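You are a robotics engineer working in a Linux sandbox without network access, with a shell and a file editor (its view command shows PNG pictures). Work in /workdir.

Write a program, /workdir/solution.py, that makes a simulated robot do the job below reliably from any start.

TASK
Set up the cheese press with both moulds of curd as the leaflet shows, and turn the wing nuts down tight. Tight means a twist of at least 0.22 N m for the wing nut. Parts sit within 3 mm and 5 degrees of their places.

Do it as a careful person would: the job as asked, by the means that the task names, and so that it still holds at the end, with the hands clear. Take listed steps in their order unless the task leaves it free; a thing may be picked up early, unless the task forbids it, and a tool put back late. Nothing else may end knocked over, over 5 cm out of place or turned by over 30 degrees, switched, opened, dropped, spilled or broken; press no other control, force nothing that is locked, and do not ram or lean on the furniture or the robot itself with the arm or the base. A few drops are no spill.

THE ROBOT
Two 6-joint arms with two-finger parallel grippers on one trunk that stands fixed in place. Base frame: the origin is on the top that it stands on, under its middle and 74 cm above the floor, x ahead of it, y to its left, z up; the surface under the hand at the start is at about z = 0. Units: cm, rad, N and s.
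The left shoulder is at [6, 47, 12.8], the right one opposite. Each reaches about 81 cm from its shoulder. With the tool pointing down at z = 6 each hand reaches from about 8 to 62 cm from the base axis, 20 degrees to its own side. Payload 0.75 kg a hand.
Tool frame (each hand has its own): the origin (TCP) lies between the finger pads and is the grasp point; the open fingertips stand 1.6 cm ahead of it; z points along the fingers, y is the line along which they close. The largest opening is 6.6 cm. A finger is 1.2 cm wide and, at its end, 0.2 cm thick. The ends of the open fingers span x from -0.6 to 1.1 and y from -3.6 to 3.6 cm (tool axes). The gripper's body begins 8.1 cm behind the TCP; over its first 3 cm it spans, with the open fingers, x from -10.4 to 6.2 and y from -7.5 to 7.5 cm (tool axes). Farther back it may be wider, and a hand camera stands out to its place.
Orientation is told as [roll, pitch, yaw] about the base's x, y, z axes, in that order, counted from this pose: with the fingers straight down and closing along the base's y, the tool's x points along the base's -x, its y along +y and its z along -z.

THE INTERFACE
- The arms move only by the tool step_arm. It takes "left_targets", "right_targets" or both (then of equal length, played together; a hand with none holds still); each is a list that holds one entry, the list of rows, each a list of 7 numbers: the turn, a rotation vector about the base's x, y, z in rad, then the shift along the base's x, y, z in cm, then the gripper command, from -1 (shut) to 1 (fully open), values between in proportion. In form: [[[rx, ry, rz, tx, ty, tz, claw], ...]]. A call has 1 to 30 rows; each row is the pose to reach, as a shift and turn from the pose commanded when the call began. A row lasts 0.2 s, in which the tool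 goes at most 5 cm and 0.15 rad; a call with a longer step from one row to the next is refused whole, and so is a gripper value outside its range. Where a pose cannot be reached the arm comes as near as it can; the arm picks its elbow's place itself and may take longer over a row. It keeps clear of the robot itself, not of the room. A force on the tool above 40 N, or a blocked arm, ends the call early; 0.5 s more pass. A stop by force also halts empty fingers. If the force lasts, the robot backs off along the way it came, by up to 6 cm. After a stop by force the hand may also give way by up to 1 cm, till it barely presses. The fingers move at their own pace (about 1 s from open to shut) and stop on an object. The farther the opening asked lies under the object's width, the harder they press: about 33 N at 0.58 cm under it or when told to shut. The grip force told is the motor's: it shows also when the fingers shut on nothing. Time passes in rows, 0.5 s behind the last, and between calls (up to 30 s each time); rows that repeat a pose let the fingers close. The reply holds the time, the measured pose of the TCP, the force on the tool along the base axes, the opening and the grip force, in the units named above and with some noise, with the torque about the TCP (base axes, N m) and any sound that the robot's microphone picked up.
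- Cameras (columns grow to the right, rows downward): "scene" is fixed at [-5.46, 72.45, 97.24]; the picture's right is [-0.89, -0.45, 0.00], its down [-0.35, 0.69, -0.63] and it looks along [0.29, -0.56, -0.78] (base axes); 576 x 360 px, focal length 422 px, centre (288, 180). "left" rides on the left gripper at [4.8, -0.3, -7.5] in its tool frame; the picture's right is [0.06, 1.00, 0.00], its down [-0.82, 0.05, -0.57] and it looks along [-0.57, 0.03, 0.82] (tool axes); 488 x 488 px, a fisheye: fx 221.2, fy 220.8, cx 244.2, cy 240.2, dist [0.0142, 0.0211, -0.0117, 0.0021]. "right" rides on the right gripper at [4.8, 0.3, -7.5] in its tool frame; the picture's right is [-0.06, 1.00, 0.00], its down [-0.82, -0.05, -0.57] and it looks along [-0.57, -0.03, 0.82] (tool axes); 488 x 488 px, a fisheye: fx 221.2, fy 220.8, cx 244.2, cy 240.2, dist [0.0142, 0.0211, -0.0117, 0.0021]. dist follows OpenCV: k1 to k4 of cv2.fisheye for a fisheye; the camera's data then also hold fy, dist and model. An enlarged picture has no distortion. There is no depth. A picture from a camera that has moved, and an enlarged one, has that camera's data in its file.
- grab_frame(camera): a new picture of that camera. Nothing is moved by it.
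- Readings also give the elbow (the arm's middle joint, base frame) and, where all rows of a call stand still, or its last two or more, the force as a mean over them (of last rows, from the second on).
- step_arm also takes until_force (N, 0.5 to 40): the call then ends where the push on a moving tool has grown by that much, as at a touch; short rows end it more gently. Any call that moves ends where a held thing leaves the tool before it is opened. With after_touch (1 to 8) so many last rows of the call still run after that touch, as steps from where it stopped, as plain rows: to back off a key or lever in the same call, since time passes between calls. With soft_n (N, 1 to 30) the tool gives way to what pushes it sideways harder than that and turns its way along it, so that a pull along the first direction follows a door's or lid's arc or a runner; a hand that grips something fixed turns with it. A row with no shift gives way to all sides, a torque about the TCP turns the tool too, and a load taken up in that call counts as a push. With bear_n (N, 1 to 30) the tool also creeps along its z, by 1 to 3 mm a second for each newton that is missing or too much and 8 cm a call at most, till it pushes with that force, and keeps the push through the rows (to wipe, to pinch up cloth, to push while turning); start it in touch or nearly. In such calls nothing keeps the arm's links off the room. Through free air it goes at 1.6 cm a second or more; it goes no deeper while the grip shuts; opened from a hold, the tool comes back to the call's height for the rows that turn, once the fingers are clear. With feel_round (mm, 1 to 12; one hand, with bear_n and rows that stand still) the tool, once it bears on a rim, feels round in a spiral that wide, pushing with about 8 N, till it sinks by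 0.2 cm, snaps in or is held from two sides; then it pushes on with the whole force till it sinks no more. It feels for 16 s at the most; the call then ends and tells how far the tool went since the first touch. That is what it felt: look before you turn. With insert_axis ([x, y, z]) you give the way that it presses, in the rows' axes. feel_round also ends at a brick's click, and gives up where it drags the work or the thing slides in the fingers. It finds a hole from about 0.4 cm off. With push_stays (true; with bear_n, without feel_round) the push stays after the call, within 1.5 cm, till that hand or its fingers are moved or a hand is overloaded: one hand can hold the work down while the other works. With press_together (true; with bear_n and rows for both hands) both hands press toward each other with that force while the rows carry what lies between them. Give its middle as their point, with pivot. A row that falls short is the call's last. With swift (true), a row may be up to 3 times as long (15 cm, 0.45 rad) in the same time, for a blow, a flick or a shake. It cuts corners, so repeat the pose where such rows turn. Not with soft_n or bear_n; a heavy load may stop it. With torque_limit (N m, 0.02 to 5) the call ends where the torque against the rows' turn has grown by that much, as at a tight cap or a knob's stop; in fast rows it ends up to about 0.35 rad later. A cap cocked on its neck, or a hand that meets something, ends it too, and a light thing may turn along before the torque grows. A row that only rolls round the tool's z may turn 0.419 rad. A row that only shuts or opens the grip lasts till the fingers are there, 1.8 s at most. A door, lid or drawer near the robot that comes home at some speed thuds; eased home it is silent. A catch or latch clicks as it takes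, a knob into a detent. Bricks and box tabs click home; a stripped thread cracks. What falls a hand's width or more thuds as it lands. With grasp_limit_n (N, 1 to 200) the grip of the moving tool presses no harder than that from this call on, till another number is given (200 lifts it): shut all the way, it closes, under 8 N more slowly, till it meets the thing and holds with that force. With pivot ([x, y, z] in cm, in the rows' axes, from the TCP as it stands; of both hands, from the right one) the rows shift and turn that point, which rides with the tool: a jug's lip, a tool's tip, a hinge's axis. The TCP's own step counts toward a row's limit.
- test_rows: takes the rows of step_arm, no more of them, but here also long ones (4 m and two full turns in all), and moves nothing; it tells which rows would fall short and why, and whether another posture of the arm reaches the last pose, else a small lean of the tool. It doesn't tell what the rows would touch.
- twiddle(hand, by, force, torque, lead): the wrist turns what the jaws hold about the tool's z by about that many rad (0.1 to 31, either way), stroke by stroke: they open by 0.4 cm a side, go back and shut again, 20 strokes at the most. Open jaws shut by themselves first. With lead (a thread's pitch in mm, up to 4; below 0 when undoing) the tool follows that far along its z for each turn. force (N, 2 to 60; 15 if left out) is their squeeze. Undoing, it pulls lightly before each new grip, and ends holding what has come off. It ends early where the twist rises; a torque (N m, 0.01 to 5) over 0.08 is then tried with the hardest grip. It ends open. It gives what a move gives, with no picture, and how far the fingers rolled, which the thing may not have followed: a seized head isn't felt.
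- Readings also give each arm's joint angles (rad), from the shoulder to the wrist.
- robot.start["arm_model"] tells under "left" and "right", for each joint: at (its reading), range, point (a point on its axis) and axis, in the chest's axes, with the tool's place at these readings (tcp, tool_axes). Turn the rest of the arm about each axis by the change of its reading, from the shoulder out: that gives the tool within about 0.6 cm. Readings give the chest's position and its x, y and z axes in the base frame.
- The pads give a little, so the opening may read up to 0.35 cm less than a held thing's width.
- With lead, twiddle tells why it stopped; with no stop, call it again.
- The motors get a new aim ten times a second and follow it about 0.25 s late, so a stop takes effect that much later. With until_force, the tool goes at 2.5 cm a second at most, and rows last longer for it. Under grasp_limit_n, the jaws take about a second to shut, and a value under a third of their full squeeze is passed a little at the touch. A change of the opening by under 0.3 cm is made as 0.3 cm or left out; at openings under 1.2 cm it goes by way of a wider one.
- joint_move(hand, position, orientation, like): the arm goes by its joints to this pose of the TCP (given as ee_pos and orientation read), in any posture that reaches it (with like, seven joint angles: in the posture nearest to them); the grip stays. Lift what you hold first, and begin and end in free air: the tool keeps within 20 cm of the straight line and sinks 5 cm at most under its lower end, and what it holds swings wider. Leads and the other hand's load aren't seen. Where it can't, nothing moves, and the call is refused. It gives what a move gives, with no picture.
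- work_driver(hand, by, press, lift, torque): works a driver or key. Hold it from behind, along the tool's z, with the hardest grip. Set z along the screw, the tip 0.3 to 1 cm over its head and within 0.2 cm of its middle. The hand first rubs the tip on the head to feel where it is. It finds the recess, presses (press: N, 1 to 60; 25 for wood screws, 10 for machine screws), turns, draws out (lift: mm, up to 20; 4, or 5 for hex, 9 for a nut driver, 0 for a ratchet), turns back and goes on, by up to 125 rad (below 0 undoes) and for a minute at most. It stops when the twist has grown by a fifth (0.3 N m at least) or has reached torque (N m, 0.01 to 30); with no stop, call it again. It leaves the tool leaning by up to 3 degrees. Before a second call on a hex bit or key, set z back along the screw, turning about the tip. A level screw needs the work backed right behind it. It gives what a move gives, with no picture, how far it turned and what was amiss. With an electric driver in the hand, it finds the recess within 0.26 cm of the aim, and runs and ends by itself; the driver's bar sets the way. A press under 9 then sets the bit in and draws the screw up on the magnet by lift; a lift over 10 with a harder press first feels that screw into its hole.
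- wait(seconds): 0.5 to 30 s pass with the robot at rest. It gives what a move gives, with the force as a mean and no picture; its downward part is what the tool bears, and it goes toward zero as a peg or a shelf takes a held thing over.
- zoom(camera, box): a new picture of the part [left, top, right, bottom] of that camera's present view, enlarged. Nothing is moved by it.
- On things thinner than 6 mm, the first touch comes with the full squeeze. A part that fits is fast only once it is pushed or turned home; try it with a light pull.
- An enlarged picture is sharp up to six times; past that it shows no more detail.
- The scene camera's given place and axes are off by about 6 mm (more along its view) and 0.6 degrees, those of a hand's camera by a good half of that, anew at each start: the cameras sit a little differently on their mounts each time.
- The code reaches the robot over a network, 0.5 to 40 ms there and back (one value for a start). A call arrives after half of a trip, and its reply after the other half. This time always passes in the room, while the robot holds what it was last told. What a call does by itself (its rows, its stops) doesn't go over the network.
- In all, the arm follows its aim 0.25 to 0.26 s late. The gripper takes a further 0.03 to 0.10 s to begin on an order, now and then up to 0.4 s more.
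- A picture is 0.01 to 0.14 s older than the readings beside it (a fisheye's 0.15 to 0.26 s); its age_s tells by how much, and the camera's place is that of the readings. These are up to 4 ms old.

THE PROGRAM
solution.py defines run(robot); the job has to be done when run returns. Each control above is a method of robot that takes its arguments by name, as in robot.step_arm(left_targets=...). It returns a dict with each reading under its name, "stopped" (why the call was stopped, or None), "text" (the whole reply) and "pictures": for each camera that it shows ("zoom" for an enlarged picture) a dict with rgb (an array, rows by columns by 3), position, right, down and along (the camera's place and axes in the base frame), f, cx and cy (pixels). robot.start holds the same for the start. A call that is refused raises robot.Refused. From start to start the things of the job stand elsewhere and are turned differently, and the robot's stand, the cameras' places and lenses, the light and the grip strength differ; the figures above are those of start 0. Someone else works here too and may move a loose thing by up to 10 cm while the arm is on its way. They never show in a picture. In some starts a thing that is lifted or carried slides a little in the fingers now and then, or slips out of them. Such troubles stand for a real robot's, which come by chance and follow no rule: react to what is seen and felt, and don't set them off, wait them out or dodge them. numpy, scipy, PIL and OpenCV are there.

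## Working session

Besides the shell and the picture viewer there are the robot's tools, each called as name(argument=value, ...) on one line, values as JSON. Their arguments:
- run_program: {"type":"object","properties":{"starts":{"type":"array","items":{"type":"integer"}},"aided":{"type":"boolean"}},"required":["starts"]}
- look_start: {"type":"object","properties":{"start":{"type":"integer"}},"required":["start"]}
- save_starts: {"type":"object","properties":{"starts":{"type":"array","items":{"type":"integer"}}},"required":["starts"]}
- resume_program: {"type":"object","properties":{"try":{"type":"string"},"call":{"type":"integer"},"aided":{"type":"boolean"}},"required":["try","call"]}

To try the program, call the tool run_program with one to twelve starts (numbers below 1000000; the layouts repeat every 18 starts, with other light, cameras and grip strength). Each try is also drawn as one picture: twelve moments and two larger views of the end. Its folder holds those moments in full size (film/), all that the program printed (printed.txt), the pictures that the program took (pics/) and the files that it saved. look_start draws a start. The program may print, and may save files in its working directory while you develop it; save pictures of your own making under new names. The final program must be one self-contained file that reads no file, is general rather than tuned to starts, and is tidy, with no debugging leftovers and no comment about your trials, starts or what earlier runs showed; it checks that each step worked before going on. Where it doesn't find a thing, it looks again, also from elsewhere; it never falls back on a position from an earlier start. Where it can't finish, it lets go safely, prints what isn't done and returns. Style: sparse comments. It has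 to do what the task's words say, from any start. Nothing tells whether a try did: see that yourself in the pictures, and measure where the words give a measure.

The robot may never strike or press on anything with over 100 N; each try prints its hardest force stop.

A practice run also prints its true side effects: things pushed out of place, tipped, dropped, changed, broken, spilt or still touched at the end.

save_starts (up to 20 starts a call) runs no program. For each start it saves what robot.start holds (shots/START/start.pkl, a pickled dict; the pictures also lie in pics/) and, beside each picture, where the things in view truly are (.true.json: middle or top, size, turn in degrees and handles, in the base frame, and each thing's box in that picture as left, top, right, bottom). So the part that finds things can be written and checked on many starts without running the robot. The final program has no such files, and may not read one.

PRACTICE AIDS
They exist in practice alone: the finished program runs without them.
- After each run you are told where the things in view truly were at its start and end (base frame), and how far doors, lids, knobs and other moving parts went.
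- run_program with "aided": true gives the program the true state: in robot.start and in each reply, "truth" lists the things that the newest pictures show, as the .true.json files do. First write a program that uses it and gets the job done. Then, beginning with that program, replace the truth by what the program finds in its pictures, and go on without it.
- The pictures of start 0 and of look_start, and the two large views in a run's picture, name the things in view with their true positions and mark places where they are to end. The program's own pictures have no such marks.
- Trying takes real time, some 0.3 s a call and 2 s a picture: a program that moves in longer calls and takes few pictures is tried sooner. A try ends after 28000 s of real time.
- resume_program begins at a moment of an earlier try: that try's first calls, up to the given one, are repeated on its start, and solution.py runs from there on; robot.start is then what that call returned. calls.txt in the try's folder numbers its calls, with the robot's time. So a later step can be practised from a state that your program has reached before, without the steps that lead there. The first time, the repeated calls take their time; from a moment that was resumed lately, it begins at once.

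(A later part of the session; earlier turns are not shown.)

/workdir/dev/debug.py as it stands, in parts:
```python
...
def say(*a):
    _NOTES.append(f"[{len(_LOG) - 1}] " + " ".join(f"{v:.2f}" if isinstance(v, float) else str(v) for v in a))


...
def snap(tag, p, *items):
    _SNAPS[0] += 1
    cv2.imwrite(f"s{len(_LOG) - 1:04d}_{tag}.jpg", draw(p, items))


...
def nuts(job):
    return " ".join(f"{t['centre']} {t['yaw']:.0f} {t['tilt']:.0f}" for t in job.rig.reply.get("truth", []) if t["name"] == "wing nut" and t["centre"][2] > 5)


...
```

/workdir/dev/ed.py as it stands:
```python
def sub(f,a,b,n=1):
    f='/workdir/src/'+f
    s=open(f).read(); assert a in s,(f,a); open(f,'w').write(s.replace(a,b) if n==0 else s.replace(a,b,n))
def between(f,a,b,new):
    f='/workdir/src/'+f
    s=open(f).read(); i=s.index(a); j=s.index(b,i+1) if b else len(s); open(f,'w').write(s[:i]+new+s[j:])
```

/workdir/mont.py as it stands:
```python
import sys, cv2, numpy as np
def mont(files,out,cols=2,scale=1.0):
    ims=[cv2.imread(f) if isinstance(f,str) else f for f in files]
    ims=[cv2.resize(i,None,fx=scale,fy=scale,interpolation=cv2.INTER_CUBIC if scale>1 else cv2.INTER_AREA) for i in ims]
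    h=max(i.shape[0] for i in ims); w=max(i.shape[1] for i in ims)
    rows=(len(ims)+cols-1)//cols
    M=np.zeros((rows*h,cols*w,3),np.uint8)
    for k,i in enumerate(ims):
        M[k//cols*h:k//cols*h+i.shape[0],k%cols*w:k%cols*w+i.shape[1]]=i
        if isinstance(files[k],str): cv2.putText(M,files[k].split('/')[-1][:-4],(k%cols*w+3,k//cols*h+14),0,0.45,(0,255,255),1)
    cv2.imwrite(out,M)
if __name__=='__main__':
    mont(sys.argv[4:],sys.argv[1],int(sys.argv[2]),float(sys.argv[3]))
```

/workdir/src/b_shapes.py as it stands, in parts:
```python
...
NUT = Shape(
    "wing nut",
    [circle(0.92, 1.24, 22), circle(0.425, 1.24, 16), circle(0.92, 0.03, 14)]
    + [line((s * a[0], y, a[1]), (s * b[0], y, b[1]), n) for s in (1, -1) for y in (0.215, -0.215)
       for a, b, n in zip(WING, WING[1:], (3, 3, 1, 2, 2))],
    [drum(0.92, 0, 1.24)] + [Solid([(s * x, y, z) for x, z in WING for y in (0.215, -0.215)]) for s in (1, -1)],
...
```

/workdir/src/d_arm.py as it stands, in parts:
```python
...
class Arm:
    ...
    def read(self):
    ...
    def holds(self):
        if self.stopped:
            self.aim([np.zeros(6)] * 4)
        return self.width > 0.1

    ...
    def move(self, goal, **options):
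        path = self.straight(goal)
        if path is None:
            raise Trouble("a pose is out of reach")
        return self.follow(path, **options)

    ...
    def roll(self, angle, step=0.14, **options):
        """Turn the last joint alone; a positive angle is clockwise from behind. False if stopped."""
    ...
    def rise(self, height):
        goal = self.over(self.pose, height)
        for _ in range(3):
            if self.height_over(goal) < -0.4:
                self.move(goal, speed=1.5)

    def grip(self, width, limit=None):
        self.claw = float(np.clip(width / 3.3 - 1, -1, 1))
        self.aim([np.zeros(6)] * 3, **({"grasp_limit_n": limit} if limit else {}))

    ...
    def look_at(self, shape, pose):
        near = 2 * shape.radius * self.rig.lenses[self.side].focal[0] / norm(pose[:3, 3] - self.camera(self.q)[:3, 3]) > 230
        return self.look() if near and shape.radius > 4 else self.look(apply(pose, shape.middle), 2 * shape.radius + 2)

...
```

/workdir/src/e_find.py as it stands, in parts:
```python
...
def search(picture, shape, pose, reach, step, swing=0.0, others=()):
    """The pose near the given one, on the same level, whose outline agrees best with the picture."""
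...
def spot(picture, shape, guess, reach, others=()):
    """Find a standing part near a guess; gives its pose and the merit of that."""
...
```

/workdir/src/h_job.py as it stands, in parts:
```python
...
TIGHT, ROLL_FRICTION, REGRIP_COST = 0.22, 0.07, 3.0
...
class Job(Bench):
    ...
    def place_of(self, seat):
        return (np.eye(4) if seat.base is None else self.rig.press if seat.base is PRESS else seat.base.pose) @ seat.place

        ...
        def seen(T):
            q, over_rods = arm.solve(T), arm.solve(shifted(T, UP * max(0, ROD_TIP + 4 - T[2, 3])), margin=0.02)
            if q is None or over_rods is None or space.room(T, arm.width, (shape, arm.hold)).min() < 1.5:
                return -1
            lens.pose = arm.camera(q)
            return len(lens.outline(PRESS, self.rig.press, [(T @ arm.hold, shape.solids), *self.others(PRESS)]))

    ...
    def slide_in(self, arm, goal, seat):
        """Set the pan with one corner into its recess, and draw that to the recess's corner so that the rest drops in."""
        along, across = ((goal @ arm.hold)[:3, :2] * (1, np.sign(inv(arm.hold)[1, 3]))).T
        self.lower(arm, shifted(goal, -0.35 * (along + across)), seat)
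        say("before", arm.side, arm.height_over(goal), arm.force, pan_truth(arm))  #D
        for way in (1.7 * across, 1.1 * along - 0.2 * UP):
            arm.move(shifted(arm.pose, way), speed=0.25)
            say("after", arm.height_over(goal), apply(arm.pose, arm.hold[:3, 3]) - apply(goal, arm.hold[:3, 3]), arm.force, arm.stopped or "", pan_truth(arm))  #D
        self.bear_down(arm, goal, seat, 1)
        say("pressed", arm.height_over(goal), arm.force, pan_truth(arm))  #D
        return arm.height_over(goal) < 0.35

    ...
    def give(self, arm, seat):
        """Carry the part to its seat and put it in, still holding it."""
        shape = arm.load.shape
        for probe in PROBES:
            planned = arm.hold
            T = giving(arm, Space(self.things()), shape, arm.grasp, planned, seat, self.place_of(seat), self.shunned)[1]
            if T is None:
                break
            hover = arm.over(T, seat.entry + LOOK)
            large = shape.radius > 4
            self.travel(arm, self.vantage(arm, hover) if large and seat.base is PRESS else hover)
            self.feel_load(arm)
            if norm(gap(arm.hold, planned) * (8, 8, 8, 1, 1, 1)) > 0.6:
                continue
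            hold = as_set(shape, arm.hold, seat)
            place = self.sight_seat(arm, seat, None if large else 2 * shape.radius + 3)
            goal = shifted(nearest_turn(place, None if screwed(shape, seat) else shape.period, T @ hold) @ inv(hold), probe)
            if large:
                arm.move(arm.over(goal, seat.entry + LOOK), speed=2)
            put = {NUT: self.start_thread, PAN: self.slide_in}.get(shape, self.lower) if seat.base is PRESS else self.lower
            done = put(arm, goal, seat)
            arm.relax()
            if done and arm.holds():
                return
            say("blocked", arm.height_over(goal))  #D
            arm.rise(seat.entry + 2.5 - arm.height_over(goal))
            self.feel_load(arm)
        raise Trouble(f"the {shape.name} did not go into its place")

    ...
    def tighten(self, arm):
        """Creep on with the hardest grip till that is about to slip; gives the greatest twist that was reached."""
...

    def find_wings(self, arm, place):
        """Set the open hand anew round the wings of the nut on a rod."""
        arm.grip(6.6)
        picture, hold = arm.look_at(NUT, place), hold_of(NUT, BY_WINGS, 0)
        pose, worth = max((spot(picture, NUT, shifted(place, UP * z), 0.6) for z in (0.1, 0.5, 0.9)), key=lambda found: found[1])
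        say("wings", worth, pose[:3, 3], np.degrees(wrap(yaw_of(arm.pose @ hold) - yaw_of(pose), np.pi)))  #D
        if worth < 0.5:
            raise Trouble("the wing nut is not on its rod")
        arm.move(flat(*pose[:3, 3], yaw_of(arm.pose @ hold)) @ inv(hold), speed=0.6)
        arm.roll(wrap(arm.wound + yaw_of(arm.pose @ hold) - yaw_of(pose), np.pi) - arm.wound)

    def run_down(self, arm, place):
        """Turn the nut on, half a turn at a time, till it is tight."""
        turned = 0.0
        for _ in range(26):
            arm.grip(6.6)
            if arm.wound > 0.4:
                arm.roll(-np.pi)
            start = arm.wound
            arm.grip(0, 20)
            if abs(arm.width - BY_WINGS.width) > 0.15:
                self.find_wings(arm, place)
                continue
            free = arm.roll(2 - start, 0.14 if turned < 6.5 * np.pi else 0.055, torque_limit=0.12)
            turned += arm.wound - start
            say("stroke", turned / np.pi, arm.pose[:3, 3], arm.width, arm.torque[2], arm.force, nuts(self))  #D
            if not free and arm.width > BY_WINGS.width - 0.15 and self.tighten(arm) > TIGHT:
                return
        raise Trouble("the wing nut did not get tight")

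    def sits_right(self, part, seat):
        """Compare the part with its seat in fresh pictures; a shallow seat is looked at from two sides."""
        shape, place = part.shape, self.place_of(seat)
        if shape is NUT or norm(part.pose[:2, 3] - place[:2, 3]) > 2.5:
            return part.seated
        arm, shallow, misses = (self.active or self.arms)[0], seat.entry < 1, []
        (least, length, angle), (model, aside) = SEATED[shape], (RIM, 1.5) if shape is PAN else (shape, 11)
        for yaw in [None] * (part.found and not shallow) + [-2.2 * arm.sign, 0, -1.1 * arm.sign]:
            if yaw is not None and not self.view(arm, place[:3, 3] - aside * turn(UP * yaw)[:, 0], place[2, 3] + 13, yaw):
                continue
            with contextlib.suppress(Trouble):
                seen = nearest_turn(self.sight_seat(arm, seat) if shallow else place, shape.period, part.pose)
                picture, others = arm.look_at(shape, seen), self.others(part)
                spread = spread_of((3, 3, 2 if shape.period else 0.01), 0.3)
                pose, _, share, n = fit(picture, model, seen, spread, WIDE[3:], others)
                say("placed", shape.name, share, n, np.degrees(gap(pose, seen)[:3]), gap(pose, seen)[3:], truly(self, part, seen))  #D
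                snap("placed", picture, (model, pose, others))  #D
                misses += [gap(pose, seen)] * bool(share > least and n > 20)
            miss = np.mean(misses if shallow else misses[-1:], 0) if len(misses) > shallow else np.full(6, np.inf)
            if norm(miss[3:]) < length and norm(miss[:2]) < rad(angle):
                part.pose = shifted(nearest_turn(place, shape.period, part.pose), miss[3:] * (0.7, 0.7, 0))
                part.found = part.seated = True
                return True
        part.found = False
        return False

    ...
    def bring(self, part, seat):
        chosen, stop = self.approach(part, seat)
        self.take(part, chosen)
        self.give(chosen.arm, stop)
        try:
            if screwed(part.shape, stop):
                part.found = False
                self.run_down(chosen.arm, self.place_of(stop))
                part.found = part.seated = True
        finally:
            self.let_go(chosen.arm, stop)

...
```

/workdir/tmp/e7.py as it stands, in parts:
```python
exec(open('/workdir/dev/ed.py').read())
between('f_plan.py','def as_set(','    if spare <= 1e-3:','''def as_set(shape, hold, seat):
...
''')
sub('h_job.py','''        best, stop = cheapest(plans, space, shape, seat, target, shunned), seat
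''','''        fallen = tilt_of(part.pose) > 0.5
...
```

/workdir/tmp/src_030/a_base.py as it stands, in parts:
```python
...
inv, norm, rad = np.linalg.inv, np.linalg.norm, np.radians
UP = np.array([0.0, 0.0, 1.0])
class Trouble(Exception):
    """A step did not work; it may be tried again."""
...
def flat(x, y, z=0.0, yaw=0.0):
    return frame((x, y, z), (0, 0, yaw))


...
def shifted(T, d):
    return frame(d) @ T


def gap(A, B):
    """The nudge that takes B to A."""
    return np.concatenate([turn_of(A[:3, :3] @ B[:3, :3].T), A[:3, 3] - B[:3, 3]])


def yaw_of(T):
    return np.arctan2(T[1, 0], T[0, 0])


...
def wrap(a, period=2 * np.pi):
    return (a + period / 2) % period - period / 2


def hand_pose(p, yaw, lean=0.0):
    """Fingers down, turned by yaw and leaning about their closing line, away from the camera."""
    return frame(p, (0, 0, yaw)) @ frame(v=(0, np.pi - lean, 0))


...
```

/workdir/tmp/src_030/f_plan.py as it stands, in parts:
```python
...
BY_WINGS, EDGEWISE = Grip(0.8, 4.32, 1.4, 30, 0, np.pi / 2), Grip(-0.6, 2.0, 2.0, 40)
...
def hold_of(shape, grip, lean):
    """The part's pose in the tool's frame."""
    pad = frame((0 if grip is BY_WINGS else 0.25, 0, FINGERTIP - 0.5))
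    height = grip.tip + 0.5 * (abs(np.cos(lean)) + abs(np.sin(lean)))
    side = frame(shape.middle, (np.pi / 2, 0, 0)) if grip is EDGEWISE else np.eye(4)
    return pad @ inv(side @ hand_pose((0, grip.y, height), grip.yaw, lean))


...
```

```bash
cd /workdir && python - <<'EOF'
exec(open('/workdir/dev/ed.py').read())
sub('h_job.py','for way in (1.7 * across, 1.1 * along - 0.2 * UP):\n            arm.move(shifted(arm.pose, way), speed=0.25)','for way in (1.7 * across, 1.1 * along):\n            arm.move(shifted(arm.pose, way - 0.2 * UP), speed=0.25)')
EOF
for r in 030_start160 030_start162 030_start157; do echo == $r; python dev/blob.py $r; awk '/plan wing nut/{p=1} p' runs/$r/notes.txt | grep -v -E "settle|creep|sink" | cut -c1-190 | head -64; done
```

```text
== 030_start160
[65, 111, 157, 195, 233, 249, 289, 332, 370, 405, 420, 458, 490, 657, 778]
[490] plan wing nut right 1.22 4.32 lean 0.00 0.00  [ 20.82 -40.3    2.47]
[495] confirm wing nut [ 21.   -40.11   1.35] 100.82 0.63 0.77 true [20.9, -40.2, 1.3] y-78 t0
[503] take [-0.08 -0.03  0.  ]
[506] hold wing nut 4.28 0.71 78 [ 0.43 -0.14 -0.11] [-0.03 -0.04 -0.07]
[510] hold wing nut 4.28 0.85 78 [-0.56  1.67  0.47] [0.03 0.01 0.26]
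[511] seat press 0.90 112 [-0.04  0.02  0.01]
[512]  close 1.00 23 [-0.   -0.02  0.  ]
[520] first 2.80 [0.08 0.08 0.83] [0.1 1.5 4.3] [ 0.   -0.12  0.06]  [25.0, -15.8, 17.2] -172 0
[523] pull 0.01 [  3.    4.7 -12.5] 4.22 [25.0, -15.8, 17.2] -172 0
[528] stroke 0.74 [ 25.33 -15.93  18.93] 0.00 -0.02 [ 0.6  0.7 -0.2] [25.0, -15.8, 17.1] 103 0
[533] wings 0.74 [ 25.2  -15.92  16.15] -85.52
[540] stroke 2.21 [ 25.08 -15.67  18.4 ] 4.32 0.07 [-1.3  2.   0.5] [25.0, -15.8, 17.1] -138 0
[544] stroke 3.21 [ 24.95 -15.49  18.57] 4.25 0.03 [-1.1  3.3  0.9] [25.0, -15.8, 17.0] 42 0
[548] stroke 4.21 [ 24.96 -15.54  18.71] 4.27 0.05 [-1.7  2.7  1.8] [25.0, -15.8, 16.9] -134 0
[552] stroke 4.78 [ 25.91 -16.13  18.65] 0.54 0.11 [ 0.9 -6.2  3.3] [25.0, -15.8, 16.9] 173 0
[557] wings 0.84 [ 25.24 -15.84  15.86] -85.59
[562] stroke 5.66 [ 24.99 -15.57  18.99] 4.32 0.08 [ 0.4  2.8 -0.2] [25.0, -15.8, 16.9] 41 0
[566] stroke 6.65 [ 25.07 -15.63  18.74] 4.32 0.09 [1.  2.7 0.6] [25.0, -15.8, 16.8] -138 0
[572] stroke 7.64 [ 25.05 -15.61  18.74] 4.32 0.05 [ 1.4  2.3 -0.5] [25.0, -15.8, 16.7] 43 0
[578] stroke 8.63 [ 25.06 -15.6   18.75] 4.32 0.07 [ 0.4  3.3 -0.3] [25.0, -15.8, 16.7] -136 0
[584] stroke 9.61 [ 25.06 -15.57  18.74] 4.28 0.05 [0.9 3.5 0.4] [25.0, -15.8, 16.6] 45 0
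[590] stroke 10.60 [ 25.08 -15.64  18.75] 4.28 0.06 [0.5 1.2 0.2] [25.0, -15.8, 16.6] -133 0
[595] wings 0.80 [ 25.17 -15.92  15.48] 0.80
[601] wings 0.86 [ 25.15 -15.89  15.48] -0.99
[607] wings 0.85 [ 25.17 -15.9   15.49] 0.06
[613] wings 0.85 [ 25.11 -15.96  15.58] 0.15
[619] wings 0.85 [ 25.06 -15.96  15.46] 0.03
[625] wings 0.82 [ 25.06 -16.04  15.5 ] -0.68
[631] wings 0.82 [ 25.02 -16.01  15.47] 0.07
[637] wings 0.85 [ 25.18 -15.87  15.48] -0.67
[643] wings 0.81 [ 25.17 -15.92  15.54] -0.47
[649] stroke 11.49 [ 25.05 -15.66  18.01] 4.32 -0.22 [-0.4  0.5  0.2] [25.0, -15.8, 16.5] 64 0
[657] plan wing nut right 10.21 1.84 lean 10.00 10.00 relay [12.  6.] [ 13.53 -33.69   1.85]
[663] confirm wing nut [ 13.49 -33.9    1.31] 96.14 0.57 0.75 true [13.4, -34.0, 1.3] y-84 t0
[668] take [-0.07 -0.19 -0.07]
[671] hold wing nut 1.75 0.75 74 [-0.1  -0.55 -0.27] [-0.06 -0.04 -0.2 ]
[676] hold wing nut 1.75 0.68 70 [-0.2  -0.5   0.12] [-0.08 -0.01  0.1 ]
[679] entry 0 [-0.02 -0.18  0.06] [ 0.09 -0.13  0.1 ] [ 0.3 -4.2  4. ]
[680]   down 0.30 [ 0.1  -0.14  0.1 ] [0.3 0.1 9.7] 
[684] plan wing nut left 4.89 4.32 lean 0.00 0.00  [12.06  5.77  2.46]
[692] confirm wing nut [12.12  5.69  1.26] 90.03 0.57 0.76 true [11.6, 5.7, 1.3] y-90 t0
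[698] take [-0.05  0.08 -0.31]
[702] hold wing nut 4.28 0.77 79 [-0.07 -0.18  0.05] [ 0.    0.01 -0.05]
[705] hold wing nut 4.28 0.76 79 [ 0.15 -0.17  0.11] [ 0.01 -0.   -0.04]
[706] seat press 0.92 95 [-0.   -0.03  0.13]
[707]  close 0.95 38 [ 0.04  0.02 -0.04]
[715] first -2.79 [-0.05  0.04  0.66] [-1.7  0.2  7.7] [0.07 0.06 0.08]  [25.0, -15.8, 16.5] 60 0 [25.0, 5.8, 17.2] 48 0
[718] pull -0.02 [ 1.8 -5.  -8.1] 4.28 [25.0, -15.8, 16.5] 60 0 [25.0, 5.8, 17.2] 48 0
[723] stroke 0.74 [25.39  5.68 18.07] 4.32 0.04 [ 0.5 -4.6  1.1] [25.0, -15.8, 16.5] 60 0 [25.0, 5.8, 17.1] -86 0
[727] stroke 1.74 [25.37  5.66 18.06] 4.32 0.06 [ 1.1 -1.6  0. ] [25.0, -15.8, 16.5] 60 0 [25.0, 5.8, 17.0] 94 0
[731] stroke 2.74 [25.37  5.69 18.07] 4.32 0.08 [ 0.8 -3.1  1.1] [25.0, -15.8, 16.5] 60 0 [25.0, 5.8, 17.0] -85 0
[735] stroke 3.73 [25.39  5.67 18.05] 4.32 0.04 [ 1.  -3.4  1.9] [25.0, -15.8, 16.5] 60 0 [25.0, 5.8, 16.9] 95 0
[739] stroke 4.73 [25.43  5.7  18.06] 4.32 0.09 [ 0.3 -2.1  0.3] [25.0, -15.8, 16.5] 60 0 [25.0, 5.8, 16.9] -85 0
[743] stroke 5.73 [25.37  5.69 18.11] 4.32 0.04 [ 0.1 -2.6  0.8] [25.0, -15.8, 16.5] 60 0 [25.0, 5.8, 16.8] 95 0
[747] stroke 6.73 [25.39  5.69 18.07] 4.32 0.05 [ 1.2 -3.8  0.3] [25.0, -15.8, 16.5] 60 0 [25.0, 5.8, 16.7] -85 0
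[753] stroke 7.72 [25.47  5.69 18.09] 4.32 0.05 [-0.3 -2.2 -0.3] [25.0, -15.8, 16.5] 60 0 [25.0, 5.8, 16.7] 95 0
[759] stroke 8.72 [25.39  5.69 18.06] 4.32 0.04 [ 0.3 -3.5 -0.5] [25.0, -15.8, 16.5] 60 0 [25.0, 5.8, 16.6] -85 0
[765] stroke 9.71 [25.44  5.68 18.1 ] 4.32 0.07 [ 0.4 -2.6  0.2] [25.0, -15.8, 16.5] 60 0 [25.0, 5.8, 16.5] 95 0
[770] stroke 10.45 [25.47  5.74 18.08] 4.32 -0.23 [ 0.9 -1.1  3.1] [25.0, -15.8, 16.5] 60 0 [25.0, 5.8, 16.5] -39 0
== 030_start162
[64, 103, 144, 183, 215, 250, 293, 332, 396, 425, 460, 583, 706]
[460] plan wing nut right 1.34 4.32 lean 0.00 0.00  [ 21.27 -42.31   2.5 ]
[466] confirm wing nut [ 21.18 -42.16   1.4 ] 91.56 0.66 0.76 true [20.9, -42.4, 1.3] y-88 t0
[472] take [-0.12 -0.12 -0.09]
[475] hold wing nut 4.29 0.73 79 [-0.21  0.1  -0.06] [ 0.02  0.02 -0.04]
[478] hold wing nut 4.29 0.85 79 [-0.38  0.4  -0.04] [ 0.01  0.01 -0.01]
[479] seat press 0.92 104 [-0.09 -0.03 -0.03]
[480]  close 0.88 26 [ 0.01 -0.01  0.03]
[489] first 2.79 [ 0.16 -0.02  0.86] [2.4 0.6 5.4] [-0.02  0.1   0.08]  [25.0, -10.8, 17.2] 173 0
[492] pull 0.00 [  5.3  10.3 -13.3] 4.29 [25.0, -10.8, 17.2] 173 0
[497] stroke 0.74 [ 25.31 -10.79  18.43] 4.32 0.08 [ 0.6 -1.5 -0.6] [25.0, -10.8, 17.2] 39 0
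[501] stroke 1.74 [ 25.23 -10.72  18.44] 4.32 0.06 [ 1.6 -0.2  0.3] [25.0, -10.8, 17.1] -140 0
[505] stroke 2.73 [ 25.28 -10.77  18.44] 4.32 0.10 [1.3 0.9 0.1] [25.0, -10.8, 17.1] 40 0
[509] stroke 3.73 [ 25.28 -10.75  18.5 ] 4.32 0.07 [ 1.3 -0.1  0.7] [25.0, -10.8, 17.0] -139 0
[513] stroke 4.72 [ 25.25 -10.73  18.5 ] 4.29 0.07 [ 0.7 -0.1  0.1] [25.0, -10.8, 16.9] 42 0
[517] stroke 5.72 [ 25.26 -10.73  18.54] 4.29 0.07 [0.6 0.1 1.9] [25.0, -10.8, 16.9] -138 0
[521] stroke 6.71 [ 25.26 -10.73  18.54] 4.29 0.06 [ 1.6 -0.5  2.6] [25.0, -10.8, 16.8] 43 0
[527] stroke 7.71 [ 25.24 -10.7   18.54] 4.29 0.08 [0.5 0.8 0. ] [25.0, -10.8, 16.8] -137 0
[533] stroke 8.71 [ 25.25 -10.72  18.54] 4.29 0.05 [ 0.6 -0.3  0.4] [25.0, -10.8, 16.7] 44 0
[539] stroke 9.70 [ 25.23 -10.69  18.53] 4.29 0.07 [ 1.5  0.6 -0.5] [25.0, -10.8, 16.6] -135 0
[545] stroke 10.69 [ 25.31 -10.81  18.57] 4.29 0.07 [ 0.4  0.1 -0.4] [25.0, -10.8, 16.6] 46 0
[551] stroke 11.70 [ 25.25 -10.73  18.55] 4.29 0.10 [1.2 0.6 1.5] [25.0, -10.8, 16.5] -134 0
[555] stroke 11.74 [ 25.24 -10.68  18.6 ] 4.27 -0.20 [1.2 1.5 2. ] [25.0, -10.8, 16.5] -142 0
[564] wings 0.82 [ 25.21 -10.75  15.44] -15.91
[570] wings 0.84 [ 25.22 -10.78  15.43] -0.59
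[575] stroke 11.76 [ 25.35 -10.81  18.16] 4.32 -0.16 [0.6 0.5 1.1] [25.0, -10.8, 16.5] -142 0
[583] plan wing nut right 11.52 1.84 lean 10.00 10.00 relay [12.  6.] [ 14.89 -35.34   1.91]
[588] confirm wing nut [ 14.77 -35.97   1.47] 95.39 0.73 0.77 true [14.4, -35.8, 1.3] y-85 t0
[596] take [0.06 0.08 0.05]
[599] hold wing nut 1.76 0.75 73 [ 0.75 -1.37  0.42] [ 0.09 -0.01 -0.06]
[604] hold wing nut 1.76 0.81 75 [-0.65  1.6   0.93] [ 0.04  0.01 -0.  ]
[607] entry 0 [ 0.04  0.12 -0.06] [-0.11 -0.18  0.1 ] [0.7 0.3 5.1]
[608]   down 0.30 [-0.11 -0.19  0.1 ] [ 1.   4.4 11.6] 
[611] plan wing nut left 4.37 4.32 lean 0.00 0.00  [11.86  5.8   2.46]
[620] confirm wing nut [11.76  6.18  1.37] 90.89 0.71 0.78 true [11.6, 6.0, 1.3] y-89 t0
[625] take [-0.02  0.13 -0.37]
[629] hold wing nut 4.29 0.73 78 [-0.18 -0.94 -0.03] [-0.05  0.02 -0.08]
[632] hold wing nut 4.29 0.81 77 [0.25 1.05 0.18] [0.01 0.01 0.03]
[633] seat press 0.94 82 [ 0.05 -0.    0.04]
[634]  close 0.98 42 [-0.02  0.02  0.02]
[644] first -2.79 [-0.14 -0.02  0.76] [-2.6  1.   7.8] [ 0.13 -0.19  0.05]  [25.0, 10.8, 17.1] 45 0 [25.0, -10.8, 16.5] -147 0
[647] pull 0.01 [  2.5  -7.6 -14.3] 4.29 [25.0, 10.8, 17.1] 45 0 [25.0, -10.8, 16.5] -147 0
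[652] stroke 0.74 [25.15 10.95 18.1 ] 4.32 0.09 [ 0.7 -3.1  0.3] [25.0, 10.8, 17.1] -89 0 [25.0, -10.8, 16.5] -147 0
[656] stroke 1.74 [25.13 10.96 18.11] 4.32 0.07 [-0.6 -0.7  0.1] [25.0, 10.8, 17.0] 91 0 [25.0, -10.8, 16.5] -147 0
[660] stroke 2.73 [25.11 10.92 18.15] 4.32 0.07 [-0.4 -1.1 -0.4] [25.0, 10.8, 17.0] -88 0 [25.0, -10.8, 16.5] -147 0
[664] stroke 3.73 [25.15 10.96 18.2 ] 4.32 0.07 [ 1.3 -2.4 -0.7] [25.0, 10.8, 16.9] 93 0 [25.0, -10.8, 16.5] -147 0
[668] stroke 4.73 [25.16 10.94 18.19] 4.32 0.04 [ 0.9 -2.7  0. ] [25.0, 10.8, 16.8] -87 0 [25.0, -10.8, 16.5] -147 0
[672] stroke 5.72 [25.17 10.94 18.19] 4.32 0.08 [-0.2 -0.1 -0.5] [25.0, 10.8, 16.8] 94 0 [25.0, -10.8, 16.5] -147 0
[676] stroke 6.72 [25.13 10.94 18.2 ] 4.32 0.08 [-0.3 -1.9  0.3] [25.0, 10.8, 16.7] -86 0 [25.0, -10.8, 16.5] -147 0
[682] stroke 7.72 [25.11 10.96 18.22] 4.32 0.11 [ 1.6 -2.1  0.3] [25.0, 10.8, 16.7] 94 0 [25.0, -10.8, 16.5] -147 0
[688] stroke 8.71 [25.12 10.95 18.18] 4.32 0.09 [-0.3 -1.1  0.3] [25.0, 10.8, 16.6] -85 0 [25.0, -10.8, 16.5] -147 0
[694] stroke 9.71 [25.17 10.96 18.2 ] 4.32 0.08 [ 0.1 -2.2 -0.7] [25.0, 10.8, 16.5] 95 0 [25.0, -10.8, 16.5] -147 0
[698] stroke 10.14 [25.14 10.9  18.21] 4.32 -0.21 [ 0.8 -1.   3. ] [25.0, 10.8, 16.5] 17 0 [25.0, -10.8, 16.5] -147 0
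== 030_start157
[65, 119, 166, 204, 242, 280, 321, 362, 406, 472, 505, 593, 716]
[505] plan wing nut right 0.89 4.32 lean 0.00 0.00  [ 30.42 -41.94   2.51]
[510] confirm wing nut [ 30.32 -41.93   1.33] 97.27 0.67 0.75 true [30.7, -42.2, 1.3] y-82 t0
[515] take [-0.13 -0.07 -0.18]
[518] hold wing nut 4.29 0.66 78 [ 0.19 -0.14 -0.13] [-0.   -0.04  0.09]
[522] hold wing nut 4.29 0.81 78 [-0.65  0.44  0.04] [0.   0.01 0.01]
[523] seat press 0.91 110 [-0.04  0.05 -0.01]
[524]  close 0.92 37 [ 0.01 -0.08  0.  ]
[531] first 2.79 [-0.05  0.03  0.88] [-2.5 -1.4  9. ] [ 0.07 -0.17  0.06]  [20.0, -15.8, 17.1] -179 0
[534] pull 0.02 [  4.    8.5 -11.4] 4.29 [20.0, -15.8, 17.1] -179 0
[539] stroke 0.75 [ 19.93 -15.72  18.56] 4.30 0.12 [ 0.3 -2.5  1.3] [20.0, -15.8, 17.1] 46 0
[543] stroke 1.74 [ 19.85 -15.63  18.66] 4.30 0.04 [ 0.5 -2.   2.1] [20.0, -15.8, 17.0] -133 0
[547] stroke 2.74 [ 19.92 -15.67  18.66] 4.30 0.07 [-0.6 -2.5  2.9] [20.0, -15.8, 17.0] 47 0
[551] stroke 3.74 [ 19.84 -15.64  18.66] 4.30 0.06 [-1.6 -2.6  0.7] [20.0, -15.8, 16.9] -133 0
[555] stroke 4.74 [ 19.9  -15.68  18.65] 4.30 0.06 [-0.5 -1.9  0.8] [20.0, -15.8, 16.8] 47 0
[559] stroke 5.74 [ 19.87 -15.62  18.63] 4.30 0.05 [-1.7 -3.4  0.5] [20.0, -15.8, 16.8] -133 0
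[563] stroke 6.73 [ 19.9  -15.67  18.69] 4.30 0.07 [-1.2 -3.6  4.2] [20.0, -15.8, 16.7] 47 0
[569] stroke 7.73 [ 19.87 -15.65  18.64] 4.30 0.09 [ 0.8 -2.   3.3] [20.0, -15.8, 16.7] -133 0
[575] stroke 8.73 [ 19.9  -15.7   18.65] 4.30 0.10 [-0.7 -2.4  0.5] [20.0, -15.8, 16.6] 48 0
[581] stroke 9.72 [ 19.83 -15.63  18.64] 4.30 0.10 [-0.4 -2.1  0.4] [20.0, -15.8, 16.5] -131 0
[586] stroke 10.29 [ 19.92 -15.56  18.7 ] 4.32 -0.24 [-0.7 -1.7 -0.1] [20.0, -15.8, 16.5] 126 0
[593] plan wing nut right 7.95 1.84 lean 10.00 10.00 relay [33. -3.] [  1.94 -33.96   2.02]
[598] confirm wing nut [  2.18 -34.5    1.31] 133.89 0.70 0.81 true [2.2, -34.6, 1.3] y-47 t0
[606] take [ 0.03 -0.21 -0.15]
[609] hold wing nut 1.74 0.74 68 [ 0.05 -2.29 -2.83] [-0.09 -0.04 -0.1 ]
[615] hold wing nut 1.74 0.71 66 [-0.31 -1.26 -1.05] [-0.1   0.    0.11]
[618] entry 0 [ 0.29 -0.01  0.13] [-0.06 -0.2   0.11] [ 0.6 -0.2  8.3]
[619]   down 0.27 [-0.06 -0.18  0.08] [ 1.3  1.  15.5] 
[623] plan wing nut left 1.96 4.32 lean 0.00 0.00  [32.93 -3.18  2.46]
[630] confirm wing nut [33.02 -3.4   1.65] 0.41 0.73 0.80 true [33.1, -3.5, 1.3] y-180 t0
[639] take [-0.12 -0.09  0.07]
[642] hold wing nut 4.29 0.72 78 [ 0.   -0.42 -0.08] [ 0.01  0.02 -0.12]
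[645] hold wing nut 4.29 0.75 78 [-0.16 -0.23  0.36] [0.02 0.   0.29]
[646] seat press 0.91 81 [-0.15 -0.03  0.  ]
[647]  close 0.77 31 [-0.   -0.05  0.05]
[654] first -2.80 [ 0.31 -0.05  0.86] [ 0.6 -0.5  9.9] [ 0.1  -0.17  0.07]  [20.0, 5.8, 17.1] 40 0 [20.0, -15.8, 16.5] 123 0
[657] pull 0.01 [  2.4  -8.8 -12.7] 4.29 [20.0, 5.8, 17.2] 40 0 [20.0, -15.8, 16.5] 123 0
[662] stroke 0.74 [19.88  6.   18.85] 4.30 0.08 [0.2 0.9 0.9] [20.0, 5.8, 17.1] -93 0 [20.0, -15.8, 16.5] 123 0
[666] stroke 1.73 [19.96  5.99 18.82] 4.30 0.09 [-0.2  0.6  0. ] [20.0, 5.8, 17.0] 88 0 [20.0, -15.8, 16.5] 123 0
[670] stroke 2.73 [19.93  6.   18.87] 4.30 0.10 [-0.6  0.6 -0.3] [20.0, 5.8, 17.0] -92 0 [20.0, -15.8, 16.5] 123 0
[674] stroke 3.72 [19.89  6.   18.85] 4.30 0.07 [-0.1 -1.5 -0.1] [20.0, 5.8, 16.9] 89 0 [20.0, -15.8, 16.5] 123 0
[678] stroke 4.72 [19.95  5.98 18.86] 4.30 0.08 [-0.6  0.6 -0.8] [20.0, 5.8, 16.9] -91 0 [20.0, -15.8, 16.5] 123 0
[682] stroke 5.71 [19.86  5.98 18.84] 4.30 0.10 [-1.1  0.8  0. ] [20.0, 5.8, 16.8] 90 0 [20.0, -15.8, 16.5] 123 0
[686] stroke 6.71 [19.86  6.   18.85] 4.30 0.10 [-0.6  1.7 -0.2] [20.0, 5.8, 16.7] -90 0 [20.0, -15.8, 16.5] 123 0
[692] stroke 7.70 [19.9   5.99 18.85] 4.30 0.11 [-1.2  1.4  0.1] [20.0, 5.8, 16.7] 91 0 [20.0, -15.8, 16.5] 123 0
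[698] stroke 8.70 [20.01  5.99 18.86] 4.30 0.09 [0.3 0.9 0.5] [20.0, 5.8, 16.6] -90 0 [20.0, -15.8, 16.5] 123 0
[704] stroke 9.69 [19.88  5.98 18.84] 4.30 0.08 [ 0.1 -0.3  0.9] [20.0, 5.8, 16.5] 89 0 [20.0, -15.8, 16.5] 123 0
[709] stroke 10.33 [19.92  5.99 18.93] 4.26 -0.22 [-0.1  1.7  0.2] [20.0, 5.8, 16.5] -26 0 [20.0, -15.8, 16.5] 123 0
```

```bash
cd /workdir && python - <<'EOF'
exec(open('/workdir/dev/ed.py').read())
between('h_job.py', '    def find_wings(self', '    def sits_right', '''    def find_wings(self, arm, place):
        """Lift the hand off the nut on a rod and turn it to the wings anew; gives the place of that rod."""
        arm.grip(arm.width + 0.5)
        arm.rise(place[2, 3] + 5.5 - arm.pose[2, 3])
        arm.grip(6.6)
        picture = arm.look_at(NUT, place)
        pose, worth = max((spot(picture, NUT, shifted(place, UP * z), 0.6) for z in (0.1, 0.5, 0.9)), key=lambda found: found[1])
        say("wings", worth, pose[:3, 3], np.degrees(wrap(yaw_of(arm.pose) + np.pi / 2 - yaw_of(pose), np.pi)), nuts(self))  #D
        snap("wings", picture, (NUT, pose))  #D
        if worth < 0.5:
            raise Trouble("the wing nut is not on its rod")
        arm.roll(wrap(arm.wound + yaw_of(arm.pose) + np.pi / 2 - yaw_of(pose), np.pi) - arm.wound)
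        return flat(*pose[:2, 3], place[2, 3])

    def grip_wings(self, arm, place):
        """Shut the hand on the nut on a rod, deep enough for all of the nut's way down."""
        hold = hold_of(NUT, BY_WINGS, 0)
        goal = flat(*(place[:3, 3] - 0.3 * UP), yaw_of(arm.pose @ hold)) @ inv(hold)
        for _ in range(3):
            if norm(gap(goal, arm.pose)[3:] * (1, 1, 0.6)) > 0.25:
                arm.move(goal, speed=0.6)
        say("grip", gap(arm.pose, goal)[3:], np.degrees(gap(arm.pose, goal)[:3]))  #D
        arm.grip(0, 20)

    def run_down(self, arm, place):
        """Turn the nut on, half a turn at a time, till it is tight."""
        def on_wings():
            return abs(arm.width - BY_WINGS.width) < 0.15

        turned, free = 0.0, True
        for _ in range(26):
            if free and on_wings():
                arm.grip(6.6)
                if arm.wound > 0.4:
                    arm.roll(-np.pi)
            else:
                place = self.find_wings(arm, place)
            self.grip_wings(arm, place)
            if on_wings():
                start = arm.wound
                free = arm.roll(2 - start, 0.14 if turned < 6.5 * np.pi else 0.055, torque_limit=0.12)
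                turned += arm.wound - start
                say("stroke", turned / np.pi, arm.pose[:3, 3], arm.width, arm.torque[2], arm.force, nuts(self))  #D
                if not free and on_wings() and self.tighten(arm) > TIGHT:
                    return
        raise Trouble("the wing nut did not get tight")

''')
sub('h_job.py', '''        """Carry the part to its seat and put it in, still holding it."""''', '''        """Carry the part to its seat and put it in, still holding it; gives the seat's pose as it was seen."""''')
sub('h_job.py', '''            if done and arm.holds():
                return
''', '''            if done and arm.holds():
                return place
''')
sub('h_job.py', '''        self.give(chosen.arm, stop)
''', '''        place = self.give(chosen.arm, stop)
''')
sub('h_job.py', 'self.run_down(chosen.arm, self.place_of(stop))', 'self.run_down(chosen.arm, place)')
EOF
grep -n "def yaw_of" -A2 src/a_base.py; python - <<'EOF'
exec(open('/workdir/dev/off.py').read())
hold=hold_of(NUT,BY_WINGS,0)
for y in (0.3,1.2,-2):
    T=hand_pose((1,2,3),y); print(wrap(yaw_of(T@hold)-yaw_of(T)-np.pi/2,np.pi))
EOF
awk '/DROP|trouble|lead|sized/' runs/030_start155/notes.txt | cut -c1-170 | head -40; python dev/blob.py 030_start155
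```

```text
64:def yaw_of(T):
65-    return np.arctan2(T[1, 0], T[0, 0])
66-
2.220446049250313e-16
2.220446049250313e-16
0.0
[112] trouble the whey pan slipped out of the fingers
[141] trouble the left hand was stopped on its way
[145] lead [45.59 23.09  2.88] 90.00 1.60
[146] sized mould [45.4  23.39  2.88] 42.01 90.03 0.66 0.00 0.85 true [44.8, 23.6, 2.9] y-138 t90
[146] lead [38.58 51.2   2.88] 90.00 1.20
[147] sized mould [38.33 52.3   2.89] -2.18 90.14 0.25 0.00 1.00 true [36.2, 41.5, 2.6] y-99 t0
[147] lead [34.86 20.55  5.28] 90.00 1.09
[148] sized mould [35.47 20.14  4.45] 87.96 96.77 0.43 0.08 0.55 true [44.8, 23.6, 2.9] y-138 t90
[148] lead [36.17 20.51  6.78] 90.00 1.08
[149] sized mould [35.44 20.11  4.31] 88.08 96.59 0.40 0.08 0.52 true [44.8, 23.6, 2.9] y-138 t90
[151] lead [28.44 20.98  5.28] 90.00 1.02
[152] sized mould [29.13 20.27  3.35] -169.63 102.31 0.48 0.08 0.59 true [44.8, 23.6, 2.9] y-138 t90
[152] lead [31.86 21.82 14.18] 90.00 1.00
[153] sized mould [32.37 22.83 16.07] -91.88 66.39 0.79 0.08 0.91 true [44.8, 23.6, 2.9] y-138 t90
[153] lead [34.9  20.98  5.28] 90.00 0.98
[154] sized mould [34.5  20.65  4.69] -179.38 102.34 0.52 0.08 0.64 true [44.8, 23.6, 2.9] y-138 t90
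[156] lead [45.59 23.55  2.88] 90.00 1.39
[157] sized mould [45.33 23.33  2.89] -138.10 89.85 0.59 0.00 0.69 true [44.8, 23.6, 2.9] y-138 t90
[157] lead [46.9  24.82  2.88] 90.00 1.25
[158] sized mould [45.34 23.4   2.88] -138.04 90.00 0.58 0.00 0.70 true [44.8, 23.6, 2.9] y-138 t90
[158] lead [49.9  26.55  2.88] 90.00 1.11
[159] sized mould [49.09 27.46  2.89] 175.06 89.85 0.45 0.00 0.74 true [44.8, 23.6, 2.9] y-138 t90
[159] lead [39.63 38.72  2.52] 0.00 0.93
[160] sized mould [38.5  39.67  2.52] -17.08 0.00 0.30 0.00 0.44 true [36.2, 41.5, 2.6] y-99 t0
[162] lead [38.89 50.48  2.52] 0.00 1.49
[163] sized mould [38.28 49.93  3.17] 10.30 15.11 0.37 0.08 0.93 true [36.2, 41.5, 2.6] y-99 t0
[163] lead [35.91 18.17  2.88] 90.00 1.22
[164] sized mould [35.66 17.5   2.9 ] 82.26 90.56 0.31 0.00 0.43 true [44.8, 23.6, 2.9] y-138 t90
[164] lead [48.92 27.5   2.88] 90.00 1.19
[165] sized mould [49.29 26.72  3.2 ] -51.23 82.12 0.48 0.08 0.69 true [44.8, 23.6, 2.9] y-138 t90
[165] lead [47.19 27.92  2.88] 90.00 1.02
[166] sized mould [47.25 26.85  3.27] 151.12 100.28 0.52 0.08 0.81 true [44.8, 23.6, 2.9] y-138 t90
[168] lead [37.6  49.62  2.52] 0.00 1.40
[169] sized mould [37.02 48.79  2.51] 28.39 0.00 0.25 0.00 0.96 true [36.2, 41.5, 2.6] y-99 t0
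[169] lead [27.2  49.43  2.88] 90.00 1.37
[170] sized mould [27.13 47.78  3.77] 41.05 41.95 0.43 0.08 1.00 true [36.2, 41.5, 2.6] y-99 t0
[170] lead [38.87 51.73  2.88] 90.00 1.36
[171] sized mould [37.34 49.16  3.25] -13.20 17.29 0.36 0.08 0.80 true [36.2, 41.5, 2.6] y-99 t0
[171] lead [28.77 25.5   2.88] 90.00 1.03
[172] sized mould [30.91 25.43  2.89] 1.24 90.30 0.07 0.00 0.19 true [44.8, 23.6, 2.9] y-138 t90
[66, 112, 123, 142]
```

```bash
cd /workdir && python mont.py tmp/a.png 3 1 runs/030_start155/s0146_sized.jpg runs/030_start155/s0153_sized.jpg runs/030_start155/s0157_sized.jpg; grep -E "sized" runs/030_start155/notes.txt | awk '{print}' | python -c "
import sys,re
for l in sys.stdin:
    m=re.search(r'\] (\S+) (\S+) (\S+) (\S+) (\S+) true',l)
    if m and float(m.group(3))-float(m.group(4))>0.56: print(l.strip())
"; grep -c sized runs/030_start155/notes.txt; tail -3 runs/030_start155/notes.txt
```

```text
[146] sized mould [45.4  23.39  2.88] 42.01 90.03 0.66 0.00 0.85 true [44.8, 23.6, 2.9] y-138 t90
[153] sized mould [32.37 22.83 16.07] -91.88 66.39 0.79 0.08 0.91 true [44.8, 23.6, 2.9] y-138 t90
[157] sized mould [45.33 23.33  2.89] -138.10 89.85 0.59 0.00 0.69 true [44.8, 23.6, 2.9] y-138 t90
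[158] sized mould [45.34 23.4   2.88] -138.04 90.00 0.58 0.00 0.70 true [44.8, 23.6, 2.9] y-138 t90
[178] sized mould [45.37 23.5   2.9 ] 40.80 89.43 0.74 0.00 0.90 true [44.8, 23.6, 2.9] y-138 t90
[191] sized mould [45.39 23.45  2.89] 42.23 89.74 0.73 0.00 0.86 true [44.8, 23.6, 2.9] y-138 t90
[192] sized mould [31.35 21.13 16.27] -179.71 93.99 0.78 0.08 0.90 true [44.8, 23.6, 2.9] y-138 t90
[194] sized mould [31.02 21.01 14.43] 179.56 94.03 0.70 0.08 0.82 true [44.8, 23.6, 2.9] y-138 t90
[220] sized mould [27.33 49.26  2.52] -3.98 0.00 0.77 0.08 1.00 true [36.2, 41.5, 2.6] y-99 t0
[260] sized mould [45.16 23.78  2.9 ] 41.29 90.56 0.59 0.00 0.72 true [44.8, 23.6, 2.9] y-138 t90
73
[315] lead [ 18.35 -54.54   2.88] 90.00 0.90
[316] sized mould [ 18.11 -55.05   2.88] -139.85 89.97 0.35 0.00 0.77 true [44.8, 23.6, 2.9] y-138 t90
[316] TROUBLE not found: mould
```

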